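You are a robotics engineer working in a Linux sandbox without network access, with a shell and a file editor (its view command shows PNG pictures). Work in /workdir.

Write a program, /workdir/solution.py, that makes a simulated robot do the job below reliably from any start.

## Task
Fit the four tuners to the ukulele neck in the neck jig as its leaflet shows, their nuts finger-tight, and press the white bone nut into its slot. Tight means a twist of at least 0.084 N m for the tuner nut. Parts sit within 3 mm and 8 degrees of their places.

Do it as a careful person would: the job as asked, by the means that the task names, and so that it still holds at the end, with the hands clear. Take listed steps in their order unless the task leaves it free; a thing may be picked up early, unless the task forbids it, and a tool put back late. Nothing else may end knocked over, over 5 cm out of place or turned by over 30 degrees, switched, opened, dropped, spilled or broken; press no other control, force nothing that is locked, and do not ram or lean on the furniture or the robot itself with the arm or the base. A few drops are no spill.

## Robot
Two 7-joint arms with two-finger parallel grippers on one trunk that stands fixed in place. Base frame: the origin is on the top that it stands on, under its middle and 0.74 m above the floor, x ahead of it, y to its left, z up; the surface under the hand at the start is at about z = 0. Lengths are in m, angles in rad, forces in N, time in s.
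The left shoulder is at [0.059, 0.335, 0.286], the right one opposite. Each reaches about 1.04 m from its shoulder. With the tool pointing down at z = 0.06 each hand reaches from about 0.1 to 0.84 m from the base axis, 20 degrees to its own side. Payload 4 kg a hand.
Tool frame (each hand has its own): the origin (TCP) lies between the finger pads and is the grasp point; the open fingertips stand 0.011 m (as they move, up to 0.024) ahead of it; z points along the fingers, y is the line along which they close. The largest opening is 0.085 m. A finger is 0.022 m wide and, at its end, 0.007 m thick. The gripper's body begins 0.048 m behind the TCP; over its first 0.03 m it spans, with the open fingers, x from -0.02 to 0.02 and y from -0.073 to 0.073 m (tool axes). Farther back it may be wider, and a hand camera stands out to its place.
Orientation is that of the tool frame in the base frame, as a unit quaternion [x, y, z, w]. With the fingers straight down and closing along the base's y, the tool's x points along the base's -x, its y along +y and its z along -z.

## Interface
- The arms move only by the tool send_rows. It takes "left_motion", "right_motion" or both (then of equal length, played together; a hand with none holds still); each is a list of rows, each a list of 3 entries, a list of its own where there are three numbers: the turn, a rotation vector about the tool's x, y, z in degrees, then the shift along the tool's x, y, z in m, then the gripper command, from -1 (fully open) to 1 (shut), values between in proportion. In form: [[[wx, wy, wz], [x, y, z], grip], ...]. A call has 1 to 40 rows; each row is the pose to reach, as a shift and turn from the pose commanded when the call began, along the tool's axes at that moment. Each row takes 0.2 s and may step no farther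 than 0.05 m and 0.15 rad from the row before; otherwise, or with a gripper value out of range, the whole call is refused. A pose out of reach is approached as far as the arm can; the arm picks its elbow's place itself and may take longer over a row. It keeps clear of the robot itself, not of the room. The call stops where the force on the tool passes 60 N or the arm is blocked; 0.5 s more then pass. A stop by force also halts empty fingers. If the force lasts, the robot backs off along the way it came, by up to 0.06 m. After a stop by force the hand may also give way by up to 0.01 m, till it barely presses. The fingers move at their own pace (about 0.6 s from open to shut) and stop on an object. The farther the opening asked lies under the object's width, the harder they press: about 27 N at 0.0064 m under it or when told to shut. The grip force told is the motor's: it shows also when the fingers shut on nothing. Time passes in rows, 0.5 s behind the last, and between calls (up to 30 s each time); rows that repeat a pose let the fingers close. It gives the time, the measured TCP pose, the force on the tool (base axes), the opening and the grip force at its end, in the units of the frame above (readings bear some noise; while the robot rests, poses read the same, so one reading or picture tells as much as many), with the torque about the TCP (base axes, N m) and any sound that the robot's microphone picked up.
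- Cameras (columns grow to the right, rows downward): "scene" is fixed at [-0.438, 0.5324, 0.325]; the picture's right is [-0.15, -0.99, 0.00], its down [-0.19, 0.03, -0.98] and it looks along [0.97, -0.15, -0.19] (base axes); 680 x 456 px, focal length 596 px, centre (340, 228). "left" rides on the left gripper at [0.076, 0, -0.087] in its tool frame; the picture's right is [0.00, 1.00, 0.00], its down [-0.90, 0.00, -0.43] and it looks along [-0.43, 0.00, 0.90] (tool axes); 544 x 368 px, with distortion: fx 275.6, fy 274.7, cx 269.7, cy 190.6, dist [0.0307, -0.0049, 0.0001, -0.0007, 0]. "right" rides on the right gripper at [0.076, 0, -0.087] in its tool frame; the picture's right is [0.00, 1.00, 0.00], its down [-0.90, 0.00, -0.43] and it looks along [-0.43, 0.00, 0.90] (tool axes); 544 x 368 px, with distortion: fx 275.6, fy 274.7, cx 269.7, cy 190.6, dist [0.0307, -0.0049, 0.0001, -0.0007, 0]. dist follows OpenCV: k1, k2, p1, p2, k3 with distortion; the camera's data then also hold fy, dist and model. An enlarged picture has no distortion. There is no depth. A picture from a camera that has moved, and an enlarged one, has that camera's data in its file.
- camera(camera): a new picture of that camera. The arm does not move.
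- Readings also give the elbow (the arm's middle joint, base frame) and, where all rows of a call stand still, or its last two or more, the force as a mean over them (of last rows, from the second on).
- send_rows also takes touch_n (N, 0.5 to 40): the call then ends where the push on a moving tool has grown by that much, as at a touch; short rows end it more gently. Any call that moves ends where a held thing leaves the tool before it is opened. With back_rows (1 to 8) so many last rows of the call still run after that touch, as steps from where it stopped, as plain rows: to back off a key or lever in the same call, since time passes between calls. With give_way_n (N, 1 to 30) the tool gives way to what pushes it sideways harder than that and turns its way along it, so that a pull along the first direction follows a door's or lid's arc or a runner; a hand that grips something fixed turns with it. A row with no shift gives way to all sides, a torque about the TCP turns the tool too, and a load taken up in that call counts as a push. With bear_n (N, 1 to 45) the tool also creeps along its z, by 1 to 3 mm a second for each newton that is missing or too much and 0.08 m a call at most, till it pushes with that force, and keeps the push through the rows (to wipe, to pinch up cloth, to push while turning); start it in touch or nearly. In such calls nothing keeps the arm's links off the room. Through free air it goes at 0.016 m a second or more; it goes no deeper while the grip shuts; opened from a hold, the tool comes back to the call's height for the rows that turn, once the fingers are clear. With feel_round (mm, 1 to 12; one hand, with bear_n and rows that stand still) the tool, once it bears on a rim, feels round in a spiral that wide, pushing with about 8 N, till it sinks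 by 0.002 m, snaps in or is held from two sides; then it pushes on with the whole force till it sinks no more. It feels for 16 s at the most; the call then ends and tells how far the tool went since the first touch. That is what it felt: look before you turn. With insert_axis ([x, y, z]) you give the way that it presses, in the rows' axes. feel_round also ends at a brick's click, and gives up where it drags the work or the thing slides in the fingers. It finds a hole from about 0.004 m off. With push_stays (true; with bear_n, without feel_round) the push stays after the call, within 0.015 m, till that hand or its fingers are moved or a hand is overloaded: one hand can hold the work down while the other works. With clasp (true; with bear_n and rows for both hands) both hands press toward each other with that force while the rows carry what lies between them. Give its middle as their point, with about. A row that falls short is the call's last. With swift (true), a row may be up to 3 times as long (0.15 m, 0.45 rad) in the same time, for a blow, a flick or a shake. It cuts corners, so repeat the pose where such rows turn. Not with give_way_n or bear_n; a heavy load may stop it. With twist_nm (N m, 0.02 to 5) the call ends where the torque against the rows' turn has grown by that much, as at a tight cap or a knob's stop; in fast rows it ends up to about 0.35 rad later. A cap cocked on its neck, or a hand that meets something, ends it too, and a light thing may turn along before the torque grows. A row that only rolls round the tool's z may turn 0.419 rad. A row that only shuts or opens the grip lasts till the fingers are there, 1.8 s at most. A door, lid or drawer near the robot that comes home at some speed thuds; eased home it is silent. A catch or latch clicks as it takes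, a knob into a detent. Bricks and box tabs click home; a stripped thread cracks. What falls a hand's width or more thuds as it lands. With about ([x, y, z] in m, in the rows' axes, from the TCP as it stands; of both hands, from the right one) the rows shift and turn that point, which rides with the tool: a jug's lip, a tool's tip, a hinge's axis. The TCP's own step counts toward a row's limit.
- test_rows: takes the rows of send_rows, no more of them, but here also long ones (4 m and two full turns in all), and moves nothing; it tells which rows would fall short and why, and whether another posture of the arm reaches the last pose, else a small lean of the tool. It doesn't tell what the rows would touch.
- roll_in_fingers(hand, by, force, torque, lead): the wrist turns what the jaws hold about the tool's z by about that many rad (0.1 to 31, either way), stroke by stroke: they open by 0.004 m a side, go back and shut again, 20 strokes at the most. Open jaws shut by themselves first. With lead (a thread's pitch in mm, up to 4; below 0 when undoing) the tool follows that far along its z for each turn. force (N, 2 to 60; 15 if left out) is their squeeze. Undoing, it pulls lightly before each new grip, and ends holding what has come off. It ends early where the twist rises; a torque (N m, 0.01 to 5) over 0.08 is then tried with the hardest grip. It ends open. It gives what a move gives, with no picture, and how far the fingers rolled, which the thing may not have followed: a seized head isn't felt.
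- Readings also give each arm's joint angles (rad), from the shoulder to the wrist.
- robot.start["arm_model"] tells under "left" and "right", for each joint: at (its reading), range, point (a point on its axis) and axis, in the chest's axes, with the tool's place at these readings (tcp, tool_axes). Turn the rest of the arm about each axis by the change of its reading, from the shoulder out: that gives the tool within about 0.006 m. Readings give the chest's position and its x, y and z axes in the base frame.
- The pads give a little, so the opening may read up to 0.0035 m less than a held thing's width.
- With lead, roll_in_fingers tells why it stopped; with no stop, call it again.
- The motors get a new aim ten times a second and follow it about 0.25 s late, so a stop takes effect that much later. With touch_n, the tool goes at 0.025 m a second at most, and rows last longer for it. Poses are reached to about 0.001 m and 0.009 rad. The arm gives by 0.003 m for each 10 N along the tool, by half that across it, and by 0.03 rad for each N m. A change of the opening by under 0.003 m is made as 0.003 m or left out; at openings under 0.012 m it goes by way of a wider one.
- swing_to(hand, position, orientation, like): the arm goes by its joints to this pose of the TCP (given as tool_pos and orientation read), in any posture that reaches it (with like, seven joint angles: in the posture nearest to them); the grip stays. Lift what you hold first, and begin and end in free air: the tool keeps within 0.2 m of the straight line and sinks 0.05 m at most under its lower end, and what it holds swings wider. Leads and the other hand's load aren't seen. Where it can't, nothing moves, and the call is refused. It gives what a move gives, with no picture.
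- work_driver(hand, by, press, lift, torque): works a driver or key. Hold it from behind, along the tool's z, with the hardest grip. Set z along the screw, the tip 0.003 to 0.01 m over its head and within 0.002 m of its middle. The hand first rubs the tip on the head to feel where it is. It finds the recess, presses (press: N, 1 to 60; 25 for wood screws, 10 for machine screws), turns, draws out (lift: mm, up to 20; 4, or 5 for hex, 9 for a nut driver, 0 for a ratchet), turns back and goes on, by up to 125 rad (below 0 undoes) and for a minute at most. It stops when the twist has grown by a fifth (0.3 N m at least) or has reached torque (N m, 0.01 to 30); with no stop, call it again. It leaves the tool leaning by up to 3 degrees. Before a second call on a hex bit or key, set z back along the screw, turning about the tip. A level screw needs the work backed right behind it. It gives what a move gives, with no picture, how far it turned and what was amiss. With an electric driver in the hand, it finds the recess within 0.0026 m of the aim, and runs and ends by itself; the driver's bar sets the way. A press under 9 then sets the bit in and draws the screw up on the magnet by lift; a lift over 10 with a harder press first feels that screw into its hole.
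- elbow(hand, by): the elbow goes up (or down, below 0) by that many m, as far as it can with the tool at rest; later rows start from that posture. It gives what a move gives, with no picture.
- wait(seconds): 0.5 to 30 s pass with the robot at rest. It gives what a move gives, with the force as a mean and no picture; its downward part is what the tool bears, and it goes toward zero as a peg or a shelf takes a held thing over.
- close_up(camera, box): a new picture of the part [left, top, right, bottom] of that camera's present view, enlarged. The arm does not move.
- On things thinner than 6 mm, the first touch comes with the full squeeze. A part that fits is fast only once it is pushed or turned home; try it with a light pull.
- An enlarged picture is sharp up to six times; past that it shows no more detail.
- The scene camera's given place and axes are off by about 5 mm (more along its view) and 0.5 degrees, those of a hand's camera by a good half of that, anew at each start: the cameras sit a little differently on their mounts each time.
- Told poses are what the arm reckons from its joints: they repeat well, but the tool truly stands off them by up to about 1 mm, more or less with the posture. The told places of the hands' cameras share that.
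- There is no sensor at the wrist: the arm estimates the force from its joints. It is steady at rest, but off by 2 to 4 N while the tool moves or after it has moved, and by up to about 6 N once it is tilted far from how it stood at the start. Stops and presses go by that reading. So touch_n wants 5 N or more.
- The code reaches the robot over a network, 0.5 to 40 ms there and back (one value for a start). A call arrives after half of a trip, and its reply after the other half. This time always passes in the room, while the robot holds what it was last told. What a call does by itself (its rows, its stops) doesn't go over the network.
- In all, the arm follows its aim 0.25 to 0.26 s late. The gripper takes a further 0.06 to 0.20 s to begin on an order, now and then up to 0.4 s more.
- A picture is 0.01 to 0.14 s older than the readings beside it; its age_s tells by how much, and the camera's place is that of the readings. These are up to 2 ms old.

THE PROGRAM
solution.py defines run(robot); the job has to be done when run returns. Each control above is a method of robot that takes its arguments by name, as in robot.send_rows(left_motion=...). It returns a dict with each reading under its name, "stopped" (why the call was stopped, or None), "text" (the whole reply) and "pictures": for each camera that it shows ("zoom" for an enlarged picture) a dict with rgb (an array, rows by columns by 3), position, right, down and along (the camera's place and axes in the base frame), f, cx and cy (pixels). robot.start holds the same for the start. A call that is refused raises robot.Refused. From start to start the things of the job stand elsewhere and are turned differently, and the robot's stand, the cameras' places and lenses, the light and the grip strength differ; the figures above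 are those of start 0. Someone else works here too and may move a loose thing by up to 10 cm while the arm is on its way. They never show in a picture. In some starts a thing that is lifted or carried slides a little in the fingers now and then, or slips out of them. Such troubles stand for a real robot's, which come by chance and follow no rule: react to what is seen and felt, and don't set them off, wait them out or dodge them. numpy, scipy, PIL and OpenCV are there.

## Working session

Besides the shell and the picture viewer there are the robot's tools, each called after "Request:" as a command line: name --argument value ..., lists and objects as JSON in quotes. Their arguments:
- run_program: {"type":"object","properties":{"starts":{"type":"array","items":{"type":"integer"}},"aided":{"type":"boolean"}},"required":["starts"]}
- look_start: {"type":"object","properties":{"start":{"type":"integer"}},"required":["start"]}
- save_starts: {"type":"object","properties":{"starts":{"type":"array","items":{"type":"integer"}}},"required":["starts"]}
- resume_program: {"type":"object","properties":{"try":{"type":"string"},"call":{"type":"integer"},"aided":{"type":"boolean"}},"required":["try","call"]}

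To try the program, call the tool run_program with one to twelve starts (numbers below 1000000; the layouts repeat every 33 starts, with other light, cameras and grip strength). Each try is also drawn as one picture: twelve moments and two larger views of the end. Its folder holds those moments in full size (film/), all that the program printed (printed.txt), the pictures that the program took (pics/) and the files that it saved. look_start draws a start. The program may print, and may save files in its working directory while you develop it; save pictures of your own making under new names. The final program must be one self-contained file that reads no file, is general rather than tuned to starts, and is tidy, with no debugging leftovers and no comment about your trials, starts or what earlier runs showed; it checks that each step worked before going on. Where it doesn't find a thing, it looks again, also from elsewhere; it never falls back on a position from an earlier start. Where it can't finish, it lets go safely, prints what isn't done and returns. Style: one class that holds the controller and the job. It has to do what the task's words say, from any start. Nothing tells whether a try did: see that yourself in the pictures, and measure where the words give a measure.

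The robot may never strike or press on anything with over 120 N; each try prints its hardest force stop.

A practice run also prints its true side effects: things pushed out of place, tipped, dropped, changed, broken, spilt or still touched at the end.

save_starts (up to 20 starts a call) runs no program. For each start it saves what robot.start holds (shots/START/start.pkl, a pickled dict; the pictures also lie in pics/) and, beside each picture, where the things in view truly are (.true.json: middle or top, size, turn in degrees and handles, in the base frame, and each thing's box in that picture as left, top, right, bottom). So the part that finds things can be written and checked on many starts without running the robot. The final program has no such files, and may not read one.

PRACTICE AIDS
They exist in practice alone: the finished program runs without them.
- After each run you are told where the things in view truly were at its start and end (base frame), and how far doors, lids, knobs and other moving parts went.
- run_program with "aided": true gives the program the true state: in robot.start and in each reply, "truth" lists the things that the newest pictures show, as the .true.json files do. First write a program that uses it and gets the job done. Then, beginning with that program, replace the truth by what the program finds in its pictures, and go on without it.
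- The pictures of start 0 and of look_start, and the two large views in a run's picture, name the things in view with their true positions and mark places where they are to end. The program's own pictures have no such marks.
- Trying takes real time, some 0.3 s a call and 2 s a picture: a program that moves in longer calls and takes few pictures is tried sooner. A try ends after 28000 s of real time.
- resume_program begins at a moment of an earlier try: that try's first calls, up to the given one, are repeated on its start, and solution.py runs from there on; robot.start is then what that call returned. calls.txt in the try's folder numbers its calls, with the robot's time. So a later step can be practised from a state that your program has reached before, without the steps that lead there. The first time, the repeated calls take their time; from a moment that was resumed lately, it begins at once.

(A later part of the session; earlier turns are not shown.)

```bash
cd /workdir; cat dev/src/b_control.py
```

```text
# ---------------------------------------------------------------- the robot

CARRY = 0.092           # height of the TCP between places
PARKED = 0.47           # height of the TCP of the idle hand
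WRIST = 0.31            # from the TCP back to the middle of the wrist
TOUCH = 7.0             # N
# Where the table is looked over: x and y in the jig's frame (mm), and the camera's turn.
LOOKOUTS = [(50, 0, 0), (-140, 0, 0), (-330, 0, 0), (240, 0, 0), (120, -110, 1), (-70, -110, 1),
            (-260, -110, 1), (-330, 110, 0), (-140, 110, 1), (50, 110, 1)]
# Balls round the camera, the knuckles and the wrist: x, y, z in the tool's frame, and radius.
HAND_SHAPE = np.array([[0.08, 0, -0.1, 0.035], [0, 0.04, -0.06, 0.025], [0, -0.04, -0.06, 0.025],
                       [0, 0, -0.16, 0.045]])
# How the hand may lean to reach a part: about its closing line, and across it.
LEANS = [(lean, cant) for cant in (0, 0.09, -0.09) for lean in (0, 0.06, -0.06, 0.12, -0.12, 0.18, -0.18, 0.25, -0.25)]
LEANING = 0.22          # a washer that seems tilted by less than this lies flat
PAD = 0.011             # half the width of a finger


def above(position):
    return np.array([*position[:2], CARRY])


def lowest(tips, axes):
    """The height of the fingers' lower corners."""
    return tips[2] - PAD * abs(axes[2, 0])


def crowding(points, tips, axes, width):
    """A cost for these points, and all under them, being in the way of a hand whose fingers end at tips."""
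    foot = lowest(tips, axes)
    points = points[points[:, 2] > foot + 0.0005]
    balls = tips + (HAND_SHAPE[:, :3] - fingertip(width) * UP) @ axes.T
    apart = np.linalg.norm(points[:, None] - balls, axis=2) - HAND_SHAPE[:, 3]
    near = points[gap(points.T, tips) < 0.06]
    x, y, z = ((np.vstack([near - np.outer(near[:, 2] - foot, t * UP) for t in (0, 0.3, 0.6)]) - tips) @ axes).T
    outside = width / 2 + 0.012 + np.clip(-z - 0.003, 0, 0.012)
    room = np.max([np.abs(x) - PAD, np.abs(y) - outside, width / 2 - np.abs(y), z], 0)
    return 2000 * max(0, 0.003 - min(room.min(initial=1), apart.min(initial=1)))


class UkuleleFitter:
    """Drives the two arms and does the job, step by step."""

    def __init__(self, robot):
        self.robot, self.now = robot, robot.start
        self.arms = robot.start["arm_model"]
        self.chest = np.array(robot.start["chest position"])
        self.shoulder, self.aim, self.grip, self.told_mount = {}, {}, {}, {}
        for hand in HANDS:
            arm, picture = self.arms[hand], robot.start["pictures"][hand]
            tcp, tool = self.forward(hand, arm["at"])[:2]
            self.shoulder[hand] = self.chest + [*arm["point"][0][:2], 0]
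            self.aim[hand], self.grip[hand] = (tcp, tool), -1.0
            self.told_mount[hand] = (tool.T @ (picture["position"] - tcp), tool.T @ camera_axes(picture))
        self.mount = dict(self.told_mount)
        self.active = None      # the hand that is down at work
        self.jig = None         # its pose as first seen
        self.jig_for = {}       # its pose as each calibrated hand reckons it
        self.known = []         # things seen lying about
        self.lookouts = 0       # how many strips of the table were looked over
        self.rack = None        # the pose of the washers' rack
        self.fitted = []        # the parts that are in place
        self.held = None        # the part in the fingers
        self.lost_at = None     # where a part last slipped out of them
        self.snapped = False    # whether a push fit was heard to go home

    # ------------------------------------------------------------ arms

    def pose(self, hand):
        return (np.array(self.now[hand + "_tool_pos"]),
                Rotation.from_quat(self.now[hand + "_orientation"]).as_matrix())

    def width(self, hand):
        return self.now[hand + "_width"]

    def forward(self, hand, joints):
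        """The TCP, the tool's axes, and each joint's place and axis."""
        arm = self.arms[hand]
        axes, origin, points, hinges = np.eye(3), self.chest, [], []
        turns = turn(np.array(arm["axis"]) * (np.array(joints) - arm["at"])[:, None])
        for point, hinge, bend in zip(np.array(arm["point"]), arm["axis"], turns):
            points.append(origin + axes @ point)
            hinges.append(axes @ hinge)
            origin, axes = origin + axes @ (point - bend @ point), axes @ bend
        return (origin + axes @ arm["tcp"], axes @ np.array(arm["tool_axes"]).T,
                np.array(points), np.array(hinges))

    def joints_for(self, hand, position, axes):
        """The joint angles that give this pose with the elbow straight up."""
        out = bearing(position - WRIST * axes[:, 2] - self.shoulder[hand])
        joints = np.array([out * self.arms[hand]["axis"][0][2], 0.6, 0, 1.6, 0, 0.9, 0])
        _, tool, _, hinges = self.forward(hand, joints)
        joints[6] = np.arctan2(np.cross(tool[:, 0], axes[:, 0]) @ hinges[6], tool[:, 0] @ axes[:, 0])
        free = [0, 1, 3, 4, 5, 6]
        for _ in range(30):
            tcp, tool, points, hinges = self.forward(hand, joints)
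            miss = np.r_[position - tcp, 0.3 * turn_of(axes @ tool.T)]
            if np.abs(miss).max() < 5e-4:
                break
            jacobian = np.vstack([np.cross(hinges, tcp - points).T, 0.3 * hinges.T])[:, free]
            step = np.linalg.solve(jacobian.T @ jacobian + 1e-4 * np.eye(6), jacobian.T @ miss)
            joints[free] += np.clip(step, -0.4, 0.4)
        joints[6] = wrap(joints[6])
        return joints

    def order(self, hand, control, goal, arguments):
        """Give one order and keep track of the pose that the arm is then told to hold."""
        self.now = getattr(self.robot, control)(**arguments)
        position, axes = self.pose(hand)
        self.snapped |= "snap" in self.now["text"]
        if "left the tool" in (self.now["stopped"] or ""):
            self.lost_at = position
        off, twist = position - goal[0], turn_of(axes @ goal[1].T)
        if self.now["stopped"] or np.linalg.norm(off) > 0.002 or np.linalg.norm(twist) > 0.02:
            self.aim[hand] = (position, axes)
        else:
            self.aim[hand] = (goal[0] + 0.2 * off, turn(0.2 * twist) @ goal[1])
        return not self.now["stopped"]

    def play(self, hand, poses, **options):
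        """Go through these poses, one to a row; false if the arm was stopped."""
        for first in range(0, len(poses), 40):
            (start, tool), part = self.aim[hand], poses[first:first + 40]
            rows = [[np.degrees(turn_of(tool.T @ axes)).round(6).tolist(),
                     (tool.T @ (position - start)).round(7).tolist(), self.grip[hand]]
                    for position, axes in part]
            if not self.order(hand, "send_rows", part[-1], {hand + "_motion": rows, **options}):
                return False
        return True

    def move(self, hand, position, axes=None, step=0.035, **options):
        start, tool = self.aim[hand]
        twist = np.zeros(3) if axes is None else turn_of(axes @ tool.T)
        count = int(max(np.linalg.norm(position - start) / step, np.linalg.norm(twist) / 0.12)) + 1
        return self.play(hand, [(start + t * (position - start), turn(t * twist) @ tool)
                                for t in np.arange(1, count + 1) / count], **options)

    def rise(self, hand, height=CARRY, **options):
        position = self.aim[hand][0]
        if position[2] < height - 0.003:
            self.move(hand, np.array([*position[:2], height]), **options)

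    def spread(self, hand, width):
        """Set the opening for the rows to come."""
        self.grip[hand] = float(np.clip(1 - width / 0.0425, -1, 1))

    def fingers(self, hand, width):
        self.spread(hand, width)
        self.play(hand, [self.aim[hand]])

    def joints(self, hand):
        return np.array(self.now[hand + "_joint angles"])

    def swing(self, hand, position, axes):
        """Go by the joints to a pose, with the elbow up; false if the arm didn't get there."""
        try:
            self.order(hand, "swing_to", (position, axes), {
                "hand": hand, "position": position.tolist(),
                "orientation": Rotation.from_matrix(axes).as_quat().tolist(),
                "like": self.joints_for(hand, position, axes).tolist()})
        except self.robot.Refused:
            return False
        return self.is_at(hand, position, axes)

    def routes(self, hand, goal):
        """Lists of postures to pass on the way to goal, the clearest and shortest first."""
        now, shoulder = self.joints(hand), self.shoulder[hand]
        routes = [[]]
        for reach, height in ((0.34, CARRY + 0.01), (0.22, 0.15), (0.32, 0.36)):
            drawn_in = self.joints_for(hand, np.array([shoulder[0] + reach, shoulder[1], height]), tool_down(1))
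            for rolls in ((now[6], now[6]), (goal[6], goal[6]), (now[6], goal[6])):
                routes.append([np.r_[end[0] + end[2] * self.arms[hand]["axis"][0][2], drawn_in[1:6], roll]
                               for end, roll in zip((now, goal), np.clip(rolls, -2.95, 2.95))])
        enough = min(0.025, *(self.clearance(*self.forward(hand, q)[:2]) - 0.005 for q in (now, goal)))

        def cost(route):
            legs = list(zip([now] + route, route + [goal]))
            room = min(self.clearance(*self.forward(hand, a + t * (b - a))[:2])
                       for a, b in legs for t in np.linspace(0, 1, 12))
            return 1000 * max(0, enough - room) + sum(np.abs(b - a).max() + 0.3 for a, b in legs)

        return sorted(routes, key=cost)

    def sweep(self, hand, position, axes):
        self.rise(hand)
        goal = self.joints_for(hand, position, axes)
        for attempt in range(3):
            route = [self.forward(hand, q)[:2] for q in self.routes(hand, goal)[attempt]]
            if all(self.swing(hand, *pose) for pose in route + [(position, axes)]):
                return True
        return False

    def travel(self, hand, position, axes):
        """Go to a pose in free air, with the other hand out of the way; true if it got there."""
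        if self.active != hand:
            self.park(HANDS[hand == "left"])
            self.active = hand
        return self.sweep(hand, position, axes)

    def is_at(self, hand, position, axes):
        tcp, tool = self.pose(hand)
        return np.linalg.norm(tcp - position) < 0.003 and np.linalg.norm(turn_of(tool @ axes.T)) < 0.03

    def park(self, hand):
        """Put a hand high up and to its own side, but short of the walls."""
        shoulder = self.shoulder[hand]
        spots = [np.array([*(shoulder + 0.38 * heading(a))[:2], PARKED])
                 for a in np.radians(np.arange(-45, 61, 15))]
        limit = max(0.3, self.on_jig(shoulder)[0]) + 0.01
        position = max(spots, key=lambda p: gap(p, spot(self.jig, -100, 0, 0))
                       - 10 * max(0, -0.24 - self.on_jig(p)[1], self.on_jig(p)[0] - limit))
        outward = bearing(position - shoulder)
        axes = min((tool_down(outward + side) for side in (-0.8, 0.8)),
                   key=lambda a: abs(self.joints_for(hand, position, a)[6] - self.joints(hand)[6]))
        if not self.is_at(hand, position, axes):
            self.sweep(hand, position, axes)

    # ------------------------------------------------------------ choice of a posture

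    def on_jig(self, point):
        """A point in the jig's frame."""
        return (point - self.jig[:3]) @ attitude(self.jig)

    def clearance(self, position, axes):
        """How far the hand keeps from the table, the mast, the arms' feet, and the leaflets behind."""
        points = position + HAND_SHAPE[:, :3] @ axes.T
        leaflets = 0.185 + np.where(points[:, 2] < 0.3, 0.35 * points[:, 2], 0.18)
        mast = np.maximum(gap(points.T, self.chest) - 0.045, points[:, 2] - 0.2)
        room = np.min([mast, self.on_jig(points)[:, 1] + leaflets, points[:, 2] + 0.02,
                       *(gap(points.T, foot) - 0.07 for foot in self.shoulder.values())], 0)
        return np.min(room - HAND_SHAPE[:, 3])

    def strain(self, hand, position, axes):
        """How awkward a pose is for this arm; over 100 if it is out of reach."""
        stretch = np.linalg.norm(position - WRIST * axes[:, 2] - self.shoulder[hand])
        if not 0.252 < stretch < 0.726:
            return 200.0
        roll = abs(self.joints_for(hand, position, axes)[6])
        room = self.clearance(position, axes)
        return (150 * max(0, 0.28 - stretch, stretch - 0.68) + 100 * max(0, 0.03 - room)
                + (200 if roll > 3.0 else 10 * max(0, roll - 2.8)))

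    def easiest(self, ways):
        """The way with the least cost; each has a hand, its poses and a cost of its own."""
        best, least = None, 100.0
        for way in sorted(ways, key=lambda w: w.cost):
            cost = way.cost + 3.0 * (way.hand != self.active)
            if cost < least and way.hand == self.active:
                cost += 0.3 * np.abs(self.joints_for(way.hand, *way.poses[0]) - self.joints(way.hand)).max()
            for position, axes in way.poses:
                cost += self.strain(way.hand, position, axes) if cost < least else 0
            if cost < least:
                best, least = way, cost
        return best

    # ------------------------------------------------------------ cameras

    def snap(self, hand, left, top, right, bottom):
        """An enlarged part of the hand's view, given in shares of the whole."""
        box_px = [float(v) for v in np.array([left, top, right, bottom]) * np.tile(FRAME, 2)]
        picture = self.robot.close_up(camera=hand, box=box_px)["pictures"]["zoom"]
        tcp, tool = self.pose(hand)
        view = SimpleNamespace(rgb=picture["rgb"].astype(np.float32), size=picture["rgb"].shape[1::-1],
                               f=picture["f"], centre=np.array([picture["cx"], picture["cy"]]),
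                               tcp=tcp, tool=tool, width=self.width(hand))
        return mounted(view, self.mount[hand])

    def look(self, hand, point, radius):
        """A picture that just takes in this much round a point."""
        tcp, tool = self.pose(hand)
        offset, axes = self.mount[hand]
        ray = ((point - tcp) @ tool - offset) @ axes
        half = np.clip(FOCUS * radius * np.linalg.norm(ray) / ray[2] ** 2 / FRAME[1], 0.5 / 6, 0.5)
        middle = np.clip(0.5 + FOCUS * ray[:2] / ray[2] / FRAME, half, 1 - half)
        return self.snap(hand, *(middle - half), *(middle + half))

    # ------------------------------------------------------------ finding things

    def find_jig(self):
        """Raise the hands and look about till the jig is seen."""
        for hand in HANDS:
            position, axes = self.aim[hand]
            self.rise(hand, 0.38)
            yaw = bearing(position - self.shoulder[hand])
            yaw += np.copysign(max(0.3, abs(wrap(-yaw))), wrap(-yaw))
            self.swing(hand, self.aim[hand][0], tool_down(yaw))
        best = (0.0, None)
        for lean, side in ((-0.4, 0), (0, 0), (-0.2, 1.2), (-0.2, -1.2)):
            for hand in HANDS:
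                position, axes = self.aim[hand]
                leaning = tool_down(bearing(-axes[:, 0]) + side, lean)
                self.swing(hand, position + WRIST * (leaning[:, 2] - axes[:, 2]), leaning)
                view = self.snap(hand, 0, 0, 1, 1)
                self.swing(hand, position, axes)
                found = search(view, JIG, PINE, np.array([0.45, 0.15, 0]), 0.5,
                               np.radians(np.arange(0, 360, 3)), 0.004)
                best = max([best] + found, key=lambda f: f[0])
                if best[0] > 0.58:
                    self.jig = best[1]
                    return
        if best[0] < 0.4:
            raise RuntimeError("the jig was not found")
        self.jig = best[1]

    def calibrate(self, hand):
        """Turn the hand above the jig's pockets to learn how its camera really sits."""
        middle = above(self.jig)
        outward = bearing(middle - self.shoulder[hand])
        yaws = sorted(outward + np.radians([55, 180, 305]), key=lambda a: abs(
            self.joints_for(hand, middle, tool_down(a))[6] - self.joints(hand)[6]))
        views, seen = [], []
        self.fingers(hand, 0.03)
        for yaw in yaws:
            self.travel(hand, middle, tool_down(yaw))
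            views.append(self.look(hand, spot(self.jig, 0, 0, 15), 0.075))
            rough = search(views[-1], JIG, PINE, self.jig, 0.04,
                           self.jig[3] + np.radians(np.arange(-6, 7, 1.5)), 0.001)[0][1]
            seen.append(fit_pose(views[-1:], PLATE, rough, [0.003, 0.003, 0.008, 0.03], PLY, (12, 6, 3, 2))[0])
        self.mount[hand], self.jig_for[hand], share = fit_mount(views, seen, self.told_mount[hand])
        if share < 0.5:
            raise RuntimeError(f"the {hand} camera could not be set on the jig")
        self.jig = self.jig_for[hand]
```

```bash
cd /workdir; cat dev/src/c_fetch.py
```

```text
    def note(self, name, pose, score):
        """Remember a loose thing, unless it is on the jig, on the neck or not of this kit."""
        x, y = self.on_jig(pose[:3])[:2]
        if not (-0.47 < x < 0.4 and -0.32 < y < 0.42):
            return
        if -0.069 < x < 0.32 and abs(y) < (0.063 if x < 0.069 else 0.039):
            return
        for thing in self.known:
            if thing.name == "neck" and name in ("tuner", "bone nut"):
                along, across = (pose[:3] - thing.pose[:3]) @ attitude(thing.pose)[:, :2]
                if 0.06 < along < 0.32 and abs(across) < 0.03:
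                    return
        twins = [t for t in self.known if t.name == name and gap(t.pose, pose) < (0.3 if name == "neck" else 0.014)]
        if all(score >= twin.score - 0.05 for twin in twins):
            self.forget(*twins)
            self.known.append(SimpleNamespace(name=name, pose=pose, score=score, misses=0))

    def forget(self, *things):
        self.known = [thing for thing in self.known if not any(thing is gone for gone in things)]

    def yaws(self, name, step):
        """The ways that a loose part may be turned; the neck lies about along the jig."""
        if name == "neck":
            return self.jig[3] + np.radians(np.arange(-90, 91, step))
        return np.arange(0, KINDS[name].period - 0.01, np.radians(step))

    def note_all(self, view, centre, radius):
        """Remember every loose part that a picture shows round centre."""
        centre = centre * [1, 1, 0]
        for name, part in KINDS.items():
            if name == "washer":
                found = [(1.0, pose) for pose in brass_spots(view, centre + 0.012 * UP, radius)]
            elif name == "neck":
                found = search(view, HEAD, ORANGE, centre, radius, self.yaws(name, 6), 0.0025)
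            else:
                found = search(view, part.outline, part.material, centre, radius, self.yaws(name, 12), 0.0012, 6)
            for score, pose in found:
                if score > part.score:
                    self.note(name, pose, score)

    def look_further(self):
        """Look over the next strip of the table."""
        x, y, side = LOOKOUTS[self.lookouts % len(LOOKOUTS)]
        self.lookouts += 1
        ways = []
        for hand, turned, lean in itertools.product(self.jig_for, (0, 1), (0, 0.15, -0.15, 0.3)):
            axes = tool_down(self.jig[3] + np.pi * (side + turned), lean)
            eye = spot(self.jig, x, y, 0) - 0.39 * axes @ turn([0, -0.14, 0])[:, 2]
            ways.append(SimpleNamespace(hand=hand, poses=[(eye - axes @ self.mount[hand][0], axes)],
                                        cost=6 * abs(lean) + 2 * turned * (y != 0)))
        way = self.easiest(ways)
        if way and self.travel(way.hand, *way.poses[0]):
            for left in (0, 0.47):
                view = self.snap(way.hand, left, 0, left + 0.53, 0.53)
                self.note_all(view, unproject(view, np.array(view.size) / 2, 0), 0.24)

    def look_round(self, hand, point):
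        """Look from higher up for what lies round a point near the hand."""
        self.spread(hand, 0.085)
        self.rise(hand, 0.17)
        self.note_all(self.snap(hand, 0, 0, 1, 1), point, 0.15)

    def candidates(self, name):
        for _ in range(len(LOOKOUTS) + 1):
            things = [thing for thing in self.known if thing.name == name]
            if things:
                return things
            self.look_further()
        raise RuntimeError(f"no {name} was found")

    def pinpoint(self, hand, thing):
        """Measure a thing from the hand above it; false if it isn't there."""
        part = KINDS[thing.name]
        for washer in [t for t in self.known if t.name == "washer" and gap(t.pose, thing.pose) < 0.07][:1]:
            if self.rack is None:
                self.find_rack(self.look(hand, washer.pose[:3], 0.13), washer.pose)
        if thing.name == "washer":
            return self.pinpoint_washer(hand, thing)
        big = thing.name == "neck"
        view = self.look(hand, spot(thing.pose, 30 * big, 0, 8), 0.11 if big else 0.055)
        outline = HEAD_NEAR if big else part.outline
        score, pose = search(view, outline, part.material, thing.pose, 0.025, self.yaws(thing.name, 4),
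                             0.0012 if big else 0.0006)[0]
        if score < part.score:
            return False
        thing.pose, _ = fit_pose([view], outline, pose, [0.001, 0.001, 1e-6, 0.05], part.material, (4, 3, 2))
        return True

    def pinpoint_washer(self, hand, thing):
        """A washer may lie at any height or lean, so it takes two pictures, one from straight above."""
        (position, axes), near = self.aim[hand], thing.pose[:3]
        views = [self.look(hand, near, 0.04)]
        shift = min((0.08 * heading(a) for a in np.radians(np.arange(0, 360, 15))),
                    key=lambda s: self.strain(hand, position + s, axes)
                    + 100 * min(gap(views[0].eye + s, near), max(0.03, gap(views[0].eye, near))))
        self.move(hand, position + shift)
        views.append(self.look(hand, near, 0.04))
        self.move(hand, position)
        spots = [s for view in views for s in brass_spots(view, near, 0.024)]
        if not spots:
            return False
        pose, share = find_washer(views, min(spots, key=lambda s: gap(s, near)))
        log("washer", round(share, 2), pose)
        pose[4:] *= tilt_of(attitude(pose)) > LEANING
        foot = pose[2] - 0.008 * np.sin(tilt_of(attitude(pose)))
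        floor = min(self.levels(pose, 0.009), key=lambda z: abs(z - foot))
        pose[:3] = unproject(views[0], project(views[0], pose[:3]), pose[2] + floor - foot)
        thing.pose = pose
        return share > KINDS["washer"].score

    def find_rack(self, view, near):
        score, pose = search(view, RACK, PINE, near[:3] * [1, 1, 0], 0.09, np.radians(np.arange(0, 180, 2)), 0.001)[0]
        if score > 0.6:
            self.rack = fit_pose([view], RACK, pose, [0.002, 0.002, 1e-6, 0.03], PINE)[0]

    def surfaces(self):
        """The outlines of the level faces that a part may lie on."""
        bodies = [(JIG_TOPS, self.jig)] + [(RACK_TOPS, self.rack)] * (self.rack is not None)
        bodies += [(NECK_TOPS, thing.pose) for thing in self.known + self.fitted if thing.name == "neck"]
        return [placed(top, pose) for tops, pose in bodies for top in tops]

    def levels(self, point, margin=0.0):
        """The heights of the faces that reach to within margin of a point."""
        return [0.0] + [top[0, 2] for top in self.surfaces() if cv2.pointPolygonTest(
            top[:, :2].astype(np.float32), tuple(point[:2].tolist()), True) > -margin]

    # ------------------------------------------------------------ taking things

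    def obstacles(self, point, but=None):
        """Points on the upper edges of all that lies round a point."""
        outlines = self.surfaces()
        for other in self.known + self.fitted:
            if other is not but and other.name != "neck":
                outlines.append(placed(KINDS[other.name].outline, other.pose))
                if other.name == "tuner" and gap(other.pose, point) > 0.01:
                    outlines.append(placed(POST_TOP[::3], other.pose))
        points = np.vstack(outlines)[:, :3]
        return points[gap(points.T, point) < 0.2]

    def holds_on(self, thing):
        """Where the fingertips can take a part: their place, the tool's axes, its cant, and a cost."""
        part = KINDS[thing.name]
        for turned, (lean, cant) in itertools.product(part.turns, LEANS):
            raised = PAD * abs(lean) + (part.width / 2 + 0.007) * abs(cant)
            yield (spot(thing.pose, *part.hold / MM) + raised * UP, tool_down(thing.pose[3] + turned, lean),
                   cant, 40 * abs(lean) + 90 * abs(cant))

    def holds_on_washer(self, thing):
        """The pads take a washer by its rim; one that lies flat on a face only by their corners."""
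        middle, normal = spot(thing.pose, 0, 0, 1), attitude(thing.pose)[:, 2]
        tilt = tilt_of(attitude(thing.pose))
        floor = thing.pose[2] - 0.008 * np.sin(tilt)
        for yaw in bearing(-normal) + np.radians([0, 8, -8]) if tilt else KINDS["washer"].turns:
            sides = [max(self.levels(middle + side * heading(yaw + np.pi / 2))) for side in (-0.009, 0.009)]
            if not tilt and max(sides) > floor - 0.004:
                for lean, cost in ((-0.35, 4), (0.35, 10)):
                    axes = tool_down(yaw, lean)
                    yield middle + 0.0007 * axes[:, 2] - np.sign(lean) * 0.01 * axes[:, 0], axes, 0, cost
                continue
            for lean, slide in itertools.product((0, 0.15, 0.3, 0.45) if tilt else (0, -0.2, 0.2),
                                                 np.array([0, 2, -2, 4, -4, 6, -6, 8, -8]) * MM):
                axes = tool_down(yaw, lean)
                tips = middle + 0.0025 * axes[:, 2] + slide * axes[:, 0]
                if lowest(tips, axes) > (floor if tilt else max(sides)):
                    yield tips, axes, 0, 12 * (lean ** 2 + (tilt - lean) ** 2) + 200 * abs(slide)

    def grasps(self, thing, seat):
        """The ways to take a thing and then to bring it to its seat."""
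        part, pose = KINDS[thing.name], thing.pose
        points = self.obstacles(spot(pose, *part.hold / MM), thing)
        for tips, axes, cant, cost in (self.holds_on_washer if thing.name == "washer" else self.holds_on)(thing):
            cost += crowding(points, tips, axes, part.width) + 8 * thing.misses
            # The pads square the part up, so that it can be tilted only about their closing line.
            square = turn(axes[:, 1] * (np.r_[pose[4:], 0, 0][:2] @ axes[:2, 1])) @ turn(pose[3] * UP)
            canted = axes @ turn([cant, 0, 0])
            for hand in self.jig_for:
                held = SimpleNamespace(name=thing.name, hand=hand, thing=thing, axes=axes.T @ square,
                                       offset=(pose[:3] - tips) @ axes + UP * fingertip(part.width),
                                       origin=(tips - canted[:, 2] * fingertip(part.width), canted))
                yaw = bearing(seat[:3] - self.shoulder[hand]) + np.pi if part.period < 2 else None
                poses = [held.origin, self.tool_for(held, seat, yaw)]
                yield SimpleNamespace(hand=hand, held=held, cost=cost,
                                      poses=[(above(p), a) for p, a in poses] + poses)

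    def tool_for(self, held, seat, yaw=None):
        """The tool's pose that puts the held part at seat; a round part lets the hand face any yaw."""
        axes = attitude(seat) @ held.axes.T
        if yaw is not None:
            axes = turn(UP * (yaw - bearing(-axes[:, 0]))) @ axes
        return seat[:3] - axes @ held.offset, axes

    def holds(self, held):
        return self.grip[held.hand] == 1 and abs(self.width(held.hand) - KINDS[held.name].width) < 0.003

    def fetch(self, name, seat):
        """Pick up a part that can go to seat; gives how it is held."""
        measured = None
        for _ in range(16):
            things = [measured] if measured else self.candidates(name)
            way = self.easiest([way for thing in things for way in self.grasps(thing, seat)])
            if way is None:
                self.forget(*things)
                measured = None
                continue
            hand, thing, (position, axes) = way.hand, way.held.thing, way.poses[0]
            tcp, tool = self.aim[hand]
            if measured and gap(tcp, position) < 0.025 and np.linalg.norm(turn_of(tool @ axes.T)) < 0.3:
                if self.grasp(way.held):
                    self.forget(thing)
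                    return way.held
                thing.misses += 1
                measured = None
                continue
            self.fingers(hand, 0.07)
            measured = thing if self.travel(hand, position, axes) and self.pinpoint(hand, thing) else None
            if not measured:
                self.forget(thing)
                self.look_round(hand, thing.pose[:3])
        raise RuntimeError(f"no {name} could be picked up")

    def release(self, held):
        self.fingers(held.hand, KINDS[held.name].width + (0.015 if held.name == "neck" else 0.008))
        self.aim[held.hand] = self.pose(held.hand)

    def grasp(self, held):
        """Go down on a part, shut the fingers and lift it; true if it came along."""
        hand, (position, axes) = held.hand, held.origin
        self.spread(hand, KINDS[held.name].width + (0.016 if held.name == "neck" else 0.009))
        self.move(hand, above(position) - 0.005 * UP, axes)
        by_corners = held.name == "washer" and abs(held.offset[0]) > 0.009
        self.move(hand, position - 0.0025 * UP * by_corners, step=0.004, touch_n=TOUCH)
        if self.pose(hand)[0][2] < position[2] + 0.002:
            self.fingers(hand, 0)
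            if self.holds(held):
                held.offset = held.offset + (position - self.pose(hand)[0]) * [1, 1, not by_corners] @ axes * [1, 0, 1]
                self.held = held
                self.rise(hand, step=0.015)
                if self.holds(held):
                    return True
            self.release(held)
        self.rise(hand)
        return False

    def carry(self, held, position, axes):
        """Take a part to above this pose; the long neck goes straight and keeps its direction."""
        hand = held.hand
        if held.name == "neck":
            self.rise(hand, CARRY + 0.008)
            self.move(hand, above(position) + 0.008 * UP, axes, step=0.02)
        else:
            self.travel(hand, above(position), axes)
        return self.holds(held)

    def put_back(self, held):
        """Set a part down where it was taken from, or look for it where it slipped out."""
        hand, (position, axes) = held.hand, held.origin
        if self.holds(held) and self.carry(held, position, axes):
            self.move(hand, position - 0.002 * UP, step=0.004, touch_n=5)
            self.known.append(held.thing)
        self.release(held)
        self.rise(hand)
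        if self.lost_at is not None:
            self.travel(hand, above(self.lost_at), self.aim[hand][1])
            self.look_round(hand, self.lost_at)

    def measure_held(self, view, held):
        """Correct how the part sits in the fingers by a picture of it."""
        part = KINDS[held.name]
        grip = held.offset + held.axes @ part.hold

        def pose(values):
            return grip + values[:3] + turn(values[3:]) @ (held.offset - grip), turn(values[3:]) @ held.axes

        def shape(values, v):
            offset, axes = pose(values)
            place = v.tcp + v.tool @ offset, v.tool @ axes
            return washer_edges(*place, v) if held.name == "washer" else carried(part.in_hand, *place)

        fits = [fit([view], shape, [slide * MM, 0, 0, 0, 0, 0], part.play, part.material, (16, 8, 4, 2))
                for slide in (0, 2.5, -2.5, 5, -5)]
        values, share = max(fits, key=lambda found: found[1] - 30 * abs(found[0][0]))
        held.offset, held.axes = pose(values)
        log("held", held.name, round(share, 2), values * 1000)
```

```bash
cd /workdir; cat dev/src/d_job.py; cat dev/build.py dev/full.py dev/devwrap.py dev/ev.sh dev/lg.sh dev/util.py dev/ed.py
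```

```text
    # ------------------------------------------------------------ putting things in

    def seat(self, name, place, hand=None):
        """The pose that a part is let down to, as this hand reckons it."""
        jig = self.jig_for.get(hand, self.jig)
        turned = np.copysign(np.pi / 2, place[1]) if name == "tuner" else 0.0
        return np.r_[spot(jig, *place, FITTINGS[name].z), jig[3] + turned]

    def facing(self, held, seat):
        """The best yaw of the hand for a round part at a post; None for the other parts."""
        if KINDS[held.name].period > 2:
            return None
        points, ways = self.obstacles(seat[:3]), []
        for turned in np.radians(np.arange(-135, 136, 15)):
            yaw = bearing(self.shoulder[held.hand] - seat[:3]) + turned
            strokes = (0, 0.8, 1.6, 2.4) if held.name == "nut" else (0,)
            poses = [self.tool_for(held, seat, yaw - stroke) for stroke in strokes]
            tips = poses[0][0] + poses[0][1][:, 2] * fingertip(0.016)
            cost = crowding(points[points[:, 2] > 0.04], tips, poses[0][1], 0.016)
            ways.append(SimpleNamespace(hand=held.hand, poses=poses, yaw=yaw,
                                        cost=cost + abs(turned) * (held.name == "nut")))
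        way = self.easiest(ways)
        if way is None:
            raise RuntimeError("a post is out of reach")
        return way.yaw

    def sight(self, view, held, place):
        """The seat of a part, corrected by where a picture shows the mark of its place."""
        how, seat = FITTINGS[held.name], self.seat(held.name, place, held.hand)
        jig = self.jig_for[held.hand]
        on_post = KINDS[held.name].period < 2
        guess = np.r_[spot(jig, *np.multiply(place, on_post), how.mark_z), jig[3]]
        mark, share = max((fit_pose([view], mark, guess, [0.001, 0.001, 1e-4, 0.004], how.material, (16, 8, 4, 2))
                           for mark in how.marks), key=lambda found: found[1])
        log("mark", round(share, 2), (mark - guess) * 1000)
        if share < 0.4 or gap(mark, guess) > 0.003:
            return seat
        return np.r_[mark[:3] + turn(UP * (mark[3] - guess[3])) @ (seat[:3] - guess[:3]), seat[3] + mark[3] - guess[3]]

    def insert(self, held, place):
        """Bring a part over its place, measure both and let it down; true if it went in."""
        hand, how, seat = held.hand, FITTINGS[held.name], self.seat(held.name, place, held.hand)
        yaw = self.facing(held, seat)
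        if not self.carry(held, *self.tool_for(held, seat, yaw)):
            return False
        for _ in range(2):
            position, axes = self.tool_for(held, seat, yaw)
            # A camera that leans over a round part sees the post only if the part stands off it.
            aside = -how.hover * axes[:, 2] * [1, 1, 0] * (yaw is not None and axes[2, 0] > 0)
            self.move(hand, position + how.hover * UP + aside, axes, step=0.02)
            if not self.holds(held):
                return False
            view = self.look(hand, spot(seat, how.field[0] / MM, 0, how.field[1] / MM) + aside / 2, how.field[2])
            self.measure_held(view, held)
            position, axes = self.tool_for(held, self.sight(view, held, place), yaw)
            self.move(hand, position + how.entry * UP, axes, step=0.01)
            position[2] += max(0, seat[2] - lowest(position + fingertip(self.width(hand)) * axes[:, 2], axes))
            self.move(hand, position - 0.003 * UP, step=0.002, touch_n=5 if held.name == "neck" else TOUCH)
            log("short", held.name, (self.pose(hand)[0] - position) * 1000)
            if self.pose(hand)[0][2] > position[2] + how.slack and held.name != "neck" and self.holds(held):
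                self.play(hand, [self.aim[hand]] * 4, bear_n=8, feel_round=3)
                log("felt", (self.pose(hand)[0] - position) * 1000)
            if self.pose(hand)[0][2] <= position[2] + how.slack:
                return self.holds(held)
            self.move(hand, self.aim[hand][0] + 0.004 * UP)
            self.aim[hand] = self.pose(hand)
            self.rise(hand, position[2] + how.hover, step=0.01)
        return False

    def press(self, hand, place, z, force, opening=0.0):
        """Press the fingertips down on a point of the jig; gives by how much they stay above it."""
        jig = self.jig_for[hand]
        position = spot(jig, *place, z) + fingertip(opening) * UP
        way = self.easiest([SimpleNamespace(hand=hand, cost=0, poses=[(position, tool_down(jig[3] + turned))])
                            for turned in np.radians([0, 90, 180, 270])])
        if way is None or not self.travel(hand, above(position) + 0.005 * UP, way.poses[0][1]):
            raise RuntimeError("the work is out of reach")
        self.fingers(hand, opening)
        self.move(hand, position - 0.002 * UP, step=0.004, touch_n=TOUCH)
        self.play(hand, [self.aim[hand]] * 10, bear_n=force)
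        height = self.pose(hand)[0][2] - position[2]
        log("pressed", height * 1000, self.snapped)
        self.rise(hand)
        self.aim[hand] = self.pose(hand)
        return height

    def shows(self, hand, seat, outlines, material):
        """Whether a picture shows each of these outlines at seat."""
        view = self.look(hand, seat[:3] + 0.015 * UP, 0.045)
        found = [max((search(view, outline, weights, seat, 0.008, [seat[3]], 0.0004)[0]
                      for weights in material.reshape(3, -1).T), key=lambda f: f[0]) for outline in outlines]
        log("shows", [(round(score, 2), round(gap(pose, seat) * 1000, 1)) for score, pose in found])
        return all(score > 0.5 and gap(pose, seat) < 0.0028 for score, pose in found)

    def screw_down(self, hand, place):
        """Turn the held nut till the twist is reached twice in a row; true if it is then down."""
        jig = self.jig_for[hand]
        lowest = spot(jig, *place, WASHER_TOP + 1.3) + fingertip(KINDS["nut"].width) * UP
        turned, stops = 0.0, 0
        while stops < 2 and turned < 60:
            by = 2.0 if stops else 7.0
            if turned:
                position = self.aim[hand][0] if gap(self.aim[hand][0], lowest) < 0.003 else lowest
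                self.move(hand, np.r_[position[:2], lowest[2] + (by - 2) / (2 * np.pi) * PITCH * MM])
            self.order(hand, "roll_in_fingers", self.aim[hand],
                       {"hand": hand, "by": by, "force": 20, "torque": TWIST, "lead": PITCH})
            self.spread(hand, KINDS["nut"].width + 0.008)
            self.aim[hand] = self.pose(hand)
            rolled = self.now["fingers rolled"]
            turned += max(rolled, 0.5)
            stops = stops + 1 if "torque asked" in (self.now["stopped"] or "") and (not stops or rolled < 0.3) else 0
            log("rolled", turned, stops, (self.pose(hand)[0] - lowest) * 1000)
        return stops == 2 and turned / (2 * np.pi) * PITCH > THREAD - 1.5

    def secure(self, held, place):
        """Let go of a part that is in, finish it as its kind needs, and check that it sits."""
        hand, seat = held.hand, self.seat(held.name, place, held.hand)
        if held.name == "nut":
            tight = self.screw_down(hand, place)
            self.rise(hand)
            return tight
        self.release(held)
        self.rise(hand)
        if held.name == "tuner":
            return self.shows(hand, seat, [TUNER, POST_TOP], PALE)
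        if held.name == "neck":
            return any(self.press(hand, place, HEAD_TOP, force) < 0.0015 for force in (10, 20))
        if held.name == "washer":
            if self.shows(hand, seat, [WASHER_RIM], BRASS_OR_GLARE):
                return True
            self.press(hand, place, WASHER_TOP, 8, 0.0105)
            return self.shows(hand, seat, [WASHER_RIM], BRASS_OR_GLARE)
        for force in (22, 35):
            self.press(hand, place, BONE_TOP, force)
            if self.snapped:
                return True
        return False

    # ------------------------------------------------------------ the job

    def install(self, name, place):
        """Fetch a part and fit it, anew if it is lost or does not go in."""
        for _ in range(5):
            held = self.fetch(name, self.seat(name, place))
            self.lost_at, self.snapped = None, False
            if self.insert(held, place):
                pose = self.pose(held.hand)
                if self.secure(held, place):
                    self.fitted.append(SimpleNamespace(name=name, pose=self.seat(name, place)))
                    return
                if name == "nut":
                    raise RuntimeError("a nut would not go down its thread")
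                self.travel(held.hand, above(pose[0]), pose[1])
                self.grasp(SimpleNamespace(**{**vars(held), "origin": pose}))
            self.put_back(held)
        raise RuntimeError(f"the {name} would not go in")

    def steps(self):
        return ([("tuner", post) for post in POSTS] + [("neck", (0, 0))]
                + [(name, post) for name in ("washer", "nut") for post in POSTS] + [("bone nut", SLOT)])

    def work(self):
        self.find_jig()
        for hand in reversed(HANDS):
            if gap(self.shoulder[hand], self.jig) < 0.68:
                self.calibrate(hand)
        for _ in range(3):
            self.look_further()
        for name, place in self.steps():
            self.install(name, place)

    def withdraw(self):
        """Set down what is still held and take the hands away from the work."""
        if self.held is not None and self.holds(self.held):
            self.lost_at = None
            self.put_back(self.held)
        if self.active is not None:
            self.rise(self.active)
            self.fingers(self.active, 0.07)
            self.park(self.active)

    def run(self):
        for stage in (self.work, self.withdraw):
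            try:
                stage()
            except (RuntimeError, self.robot.Refused) as trouble:
                print(f"Stopped: {trouble}.")
        left = [name for name, _ in self.steps()[len(self.fitted):]]
        print("Not done: " + ", ".join(left) + "." if left else "The tuners and the bone nut are fitted.")


def run(robot):
    UkuleleFitter(robot).run()
"""build.py final | build.py dev MAIN.py [state.pkl]"""
import sys,glob,base64,re,json
sys.path.insert(0,'/workdir/dev')
src=''.join(open(f).read() for f in sorted(glob.glob('/workdir/dev/src/*.py')))
open('/workdir/dev/sol.py','w').write(src)
if sys.argv[1]=='lib': sys.exit()
if sys.argv[1]=='dev':
    state,call0='',0
    if len(sys.argv)>3:
        state=base64.b64encode(open(sys.argv[3],'rb').read()).decode(); call0=int(re.search(r'state(\d+)',sys.argv[3]).group(1))
    main=open(sys.argv[2]).read()
    src+='\nSTATE=%r\nCALL0=%d\n'%(state,call0)+open('/workdir/dev/devwrap.py').read()
    if 'TRUTH' in main:
        from truth import truth
        import pickle
        T={}
        for s in range(33):
            st=pickle.load(open(f'/workdir/shots/{s}/start.pkl','rb'))
            T[s]=(st['left_tool_pos']+st['right_tool_pos'],[(t['name'],t['centre'],t['yaw'],t['tilt']) for t in truth(s)])
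        src+='\nTRUTH=%r\n'%T
    src+=main
open('/workdir/solution.py','w').write(src)
def run(robot):
    d = make(robot)
    if STATE:
        def work():
            for name, place in d.steps()[len(d.fitted):]: d.install(name, place)
        d.work = work
    try: d.run()
    except Exception: log(traceback.format_exc()); raise


# ======================= development wrapper (never in the final file)
import pickle, time, base64, traceback, json
np.set_printoptions(suppress=True, linewidth=200, precision=4)
LOG = open('log.txt', 'w')
def log(*a):
    print(*a, file=LOG); LOG.flush()
class Spy:
    def __init__(s, robot):
        s._r = robot; s.start = robot.start; s.Refused = robot.Refused; s.n = CALL0
    def __getattr__(s, name):
        f = getattr(s._r, name)
        def g(**k):
            s.n += 1
            try: o = f(**k)
            except Exception as e:
                log('#%d %s REFUSED %s' % (s.n, name, e)); raise
            if 'truth' in o and name in ('close_up', 'camera'): s.truth = o['truth']
            if name == 'close_up': return o
            h = k.get('hand') or ('left' if 'left_motion' in k else 'right')
            if name == 'wait': h = getattr(s, 'h', 'left')
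            s.h = h
            extra = {a: b for a, b in k.items() if a not in ('hand', 'left_motion', 'right_motion', 'position', 'orientation', 'like')}
            if h + '_tool_pos' in o:
                known = ('time', 'left_', 'right_', 'chest', 'truth')
                rest = ' / '.join(l for l in o['text'].split('\n') if l.strip() and not l.startswith(known) and 'joints allow' not in l)
                log('#%d t%.1f %s %s n%d %s p%s F%s T%s w%.4f f%.0f q%s %s' % (s.n, o['time'], name[:5], h[0], len(k.get(h + '_motion', [])), extra or '', o[h + '_tool_pos'], o[h + '_contact_force'], o[h + '_wrist_torque'] if extra else '', o[h + '_width'], o[h + '_finger_force'], np.round(o[h + '_joint angles'], 2).tolist(), rest[:400]))
            else: log('#%d %s %s' % (s.n, name, o['text'][:600]))
            return o
        return g
class Dev(UkuleleFitter):
    def snap(s, hand, *box):
        v = UkuleleFitter.snap(s, hand, *box)
        names = [f.name for f in traceback.extract_stack() if f.name not in ('snap', 'look', '<lambda>', '<listcomp>')]
        name = 'v%04d_%s' % (s.robot.n, names[-1])
        d = dict(v.__dict__); d['rgb'] = cv2.imencode('.png', v.rgb.astype(np.uint8)[:, :, ::-1])[1]; d['hand'] = hand
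        d['truth'] = self_truth = s.robot.__dict__.get('truth')
        for t in self_truth or []:
            c = np.array(t.get('centre', t.get('middle', [9, 9, 9])))
            if gap(c, v.tcp) < (0.06 if 'neck' in t['name'] else 0.022): log('   truth', {k: b for k, b in t.items() if k not in ('box', 'size', 'handles', 'boxes')}, 'rel tcp', (c - v.tcp) @ v.tool * 1000)
        pickle.dump(d, open(name + '.pkl', 'wb')); log('#%d picture %s' % (s.robot.n, name))
        return v
    def pinpoint(s, hand, thing):
        before = thing.pose.copy(); ok = UkuleleFitter.pinpoint(s, hand, thing); log('pinpoint', thing.name, ok, before, thing.pose); return ok
    def look_further(s):
        UkuleleFitter.look_further(s); log('known', [(t.name, round(t.score, 2), np.round(t.pose[:2], 3).tolist()) for t in s.known])
    def grasp(s, held):
        log('grasp', held.hand, held.name, held.origin[0], 'z axis', held.origin[1][:, 2], 'offset', held.offset * 1000); ok = UkuleleFitter.grasp(s, held); log('grasped', ok); return ok
    def install(s, name, place):
        s.save('before %s %s' % (name, place)); UkuleleFitter.install(s, name, place)
    def put_back(s, held):
        log('PUT BACK', held.name, s.lost_at); UkuleleFitter.put_back(s, held)
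    def look_round(s, hand, point):
        UkuleleFitter.look_round(s, hand, point); log('LOOKED ROUND', [(t.name, round(t.score, 2), np.round(t.pose[:2], 3).tolist()) for t in s.known])
    def withdraw(s):
        s.save('end'); UkuleleFitter.withdraw(s)
    def save(s, tag):
        d = {k: v for k, v in s.__dict__.items() if k not in ('robot', 'work')}
        d['now'] = {k: v for k, v in d['now'].items() if k not in ('pictures', 'truth')}
        pickle.dump(d, open('state%04d.pkl' % s.robot.n, 'wb')); log('== state', s.robot.n, tag)
def make(robot):
    spy = Spy(robot)
    if STATE:
        d = Dev.__new__(Dev); d.held = d.lost_at = None; d.snapped = False; d.__dict__.update(pickle.loads(base64.b64decode(STATE))); d.robot = spy
        for t in d.known: t.__dict__.setdefault('misses', 0)
        return d
    return Dev(spy)
#!/bin/bash
# events of a log, without routine calls
grep -vE "^#[0-9]+ (t[0-9.]+ (send_|swing|wait)|picture)|^   truth|^known" "$1" | cut -c1-${2:-170}
#!/bin/bash
sed -E "s/ q\[[^]]*\]//; s/ T(\[[^]]*\])? / /; s/'name': //; s/'foot_top_z'/z/; s/stopped in row [0-9]+ \([a-z]+ hand\): /STOP /; s/the force on the tool changed.*/touch/" "$1" | grep -v picture | cut -c1-${2:-170}
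import sys,pickle,glob,os,time,re
sys.path.insert(0,'/workdir/dev')
os.system('python3 /workdir/dev/build.py lib')
from sol import *
from truth import truth
np.set_printoptions(suppress=True,linewidth=200,precision=4)
def load(f):
    d=pickle.load(open(f,'rb')); d['rgb']=cv2.imdecode(d['rgb'],1)[:,:,::-1].astype(np.float32); d['name']=f.split('runs/')[-1][:-4]
    return SimpleNamespace(**d)
def state(f):
    u=UkuleleFitter.__new__(UkuleleFitter); u.__dict__.update(pickle.load(open(f,'rb'))); return u
def fresh(s):
    return UkuleleFitter(SimpleNamespace(start=pickle.load(open(f'/workdir/shots/{s}/start.pkl','rb'))))
def show(v,outs=(),k=1.0,text=None,mask=False,gain=1.0):
    im=cv2.resize(np.clip(v.rgb*gain,0,255).astype(np.uint8)[:,:,::-1],None,fx=k,fy=k,interpolation=cv2.INTER_CUBIC if k>=1 else cv2.INTER_AREA)
    if mask:
        u,w=np.meshgrid(np.arange(4,v.size[0]-4,5),np.arange(4,v.size[1]-4,5)); px=np.stack([u,w],-1)
        for p in px[~visible(v,unproject(v,px,0.))]: cv2.circle(im,(int(p[0]*k),int(p[1]*k)),0,(0,0,255),-1)
    for n,E in enumerate(outs):
        for p in project(v,E[:,:3]):
            if np.all(np.abs(p)<1e4): cv2.circle(im,tuple(np.round((p+0.5)*k-0.5).astype(int).tolist()),0 if k<1.3 else 1,[(0,255,0),(255,255,0),(255,0,255),(0,0,255)][n%4],-1)
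    cv2.putText(im,text if text is not None else getattr(v,'name',''),(3,13),0,0.42,(0,255,255),1)
    return im
def sheet(ims,cols,out='/workdir/dev/m.png'):
    h=max(i.shape[0] for i in ims); w=max(i.shape[1] for i in ims); rows=(len(ims)+cols-1)//cols
    W=np.zeros((rows*h,cols*w,3),np.uint8)
    for k,i in enumerate(ims): W[k//cols*h:k//cols*h+i.shape[0],k%cols*w:k%cols*w+i.shape[1]]=i
    cv2.imwrite(out,W)
if __name__=='__main__':
    sheet([show(load(f),k=float(sys.argv[2])) for f in sys.argv[3:]],int(sys.argv[1]))
def edit(p,pairs):
    p='/workdir/dev/src/'+p if '/' not in p else p
    s=open(p).read()
    for a,b in pairs:
        assert s.count(a)==1,(s.count(a),a); s=s.replace(a,b)
    open(p,'w').write(s)
```

```bash
cd /workdir; cat dev/m6.py; ls runs | tail -30; for d in runs/019*; do echo $d; grep -E "^(trial|res|LIFT|T )|LIFTED|not lifted" $d/log.txt | head -30; done; nproc
```

```text
def run(robot):
    d = make(robot); h = 'right'; S = SimpleNamespace(near=np.array([0.303, -0.03, 0.0]), yaw=0)
    def locate():
        v = d.look(h, S.near, 0.06)
        t = min((t for t in d.robot.truth if 'washer' in t['name']), key=lambda t: gap(t['centre'], S.near))
        z = t['centre'][2] - 0.001; S.yaw = t['yaw']
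        val, sh = fit([v], lambda p, view: washer_edges(np.r_[p, z], np.eye(3), view), t['centre'][:2], [0.002] * 2, BRASS_OR_GLARE, (8, 4, 2))
        S.near = np.r_[val, z]; return t
    d.fingers(h, 0.05); d.travel(h, above(S.near), tool_down(0.0, -0.35))
    for lean, off, widths, phase in TRIALS:
        d.move(h, np.r_[S.near[:2], 0.06], tool_down(bearing(-d.aim[h][1][:, 0]), -lean)); t = locate()
        if t['tilt'] or S.near[2] > 0.001 or gap(S.near, [0.303, -0.03]) > 0.06: log('RESULT gone', t); break
        axes = tool_down(np.radians(wrap(S.yaw + phase, 45)), -lean)
        corner = S.near + off * MM * heading(bearing(-axes[:, 0]))
        position = corner - axes @ [-0.011, 0, fingertip(0.016)]
        d.spread(h, 0.025); d.move(h, position + 0.006 * UP, axes)
        d.move(h, position - 0.0025 * UP, step=0.004, touch_n=TOUCH); z0 = d.pose(h)[0][2]; ws = []
        for w in widths: d.fingers(h, w); ws.append(round(d.width(h) * 1000, 1))
        rise = d.pose(h)[0][2] - z0; f = d.now[h + '_finger_force']
        d.move(h, position + 0.008 * UP); d.look(h, S.near, 0.025)
        t = min((t for t in d.robot.truth if 'washer' in t['name']), key=lambda t: gap(t['centre'], S.near))
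        log('RESULT lean', lean, 'off', off, 'phase', phase, 'cmd', widths, 'w', ws, 'f %.0f rise %.1f' % (f, rise * 1000), 'LIFTED' if t['centre'][2] > 0.004 else 'no', 'tilt', t['tilt'], 'w', d.width(h))
        d.move(h, position + 0.0005 * UP); d.fingers(h, 0.04); d.aim[h] = d.pose(h)
G = (0.019, 0.013)
TRIALS = [(lean, off, G, phase) for lean in (0.35, 0.6) for off in (0, 2, -2) for phase in (0, 22.5)] + [(0.15, 0, G, 0), (0.15, 0, G, 22.5), (0.78, 0, G, 0), (0.78, 0, G, 22.5)] + [(lean, 0, (0.019, 0.013, 0.0), phase) for lean in (0.35, 0.6) for phase in (0, 22.5)]
007_start6
008_start1
008_start10
008_start14
008_start23
008_start24
008_start28
008_start5
008_start9
009_start0
009_start28
009_start6
010_start0
010_start28
010_start5
010_start6
011_start28
012_start1
012_start28
012_start5
013_start1
014_start0
014_start23
014_start5
014_start6
015_start23
016_start23
017_start23
018_start23
019_start23
runs/019_start23
RESULT lean 0.35 off 0 phase 22.5 cmd (0.019, 0.013) w [19.2, 14.4] f 3 rise 0.4 LIFTED tilt 0 w 0.0144
RESULT lean 0.35 off 2 phase 22.5 cmd (0.019, 0.013) w [18.0, 14.4] f 5 rise 0.4 LIFTED tilt 0 w 0.0144
RESULT lean 0.35 off -2 phase 22.5 cmd (0.019, 0.013) w [17.1, 14.4] f 3 rise 0.2 LIFTED tilt 0 w 0.0147
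RESULT lean 0.6 off 0 phase 22.5 cmd (0.019, 0.013) w [18.9, 14.7] f 4 rise 0.1 LIFTED tilt 0 w 0.0147
RESULT lean 0.6 off 2 phase 22.5 cmd (0.019, 0.013) w [18.9, 14.7] f 3 rise 0.4 LIFTED tilt 0 w 0.0147
RESULT lean 0.6 off -2 phase 22.5 cmd (0.019, 0.013) w [17.1, 14.7] f 3 rise 0.3 LIFTED tilt 0 w 0.0147
RESULT lean 0.15 off 0 phase 22.5 cmd (0.019, 0.013) w [18.9, 14.4] f 7 rise 0.3 LIFTED tilt 0 w 0.0144
RESULT lean 0.78 off 0 phase 22.5 cmd (0.019, 0.013) w [17.7, 14.7] f 9 rise 0.3 LIFTED tilt 0 w 0.0147
RESULT lean 0.35 off 0 phase 0 cmd (0.019, 0.013, 0.0) w [18.0, 12.9, 0.0] f 20 rise 1.6 LIFTED tilt 0 w 0.0
RESULT lean 0.35 off 0 phase 22.5 cmd (0.019, 0.013, 0.0) w [17.7, 14.7, 14.4] f 24 rise 0.3 LIFTED tilt 0 w 0.0144
RESULT lean 0.6 off 0 phase 0 cmd (0.019, 0.013, 0.0) w [18.0, 13.2, 0.0] f 18 rise 0.6 LIFTED tilt 0 w 0.0
RESULT lean 0.6 off 0 phase 22.5 cmd (0.019, 0.013, 0.0) w [17.7, 14.7, 14.7] f 24 rise 0.3 LIFTED tilt 0 w 0.0147
2
```

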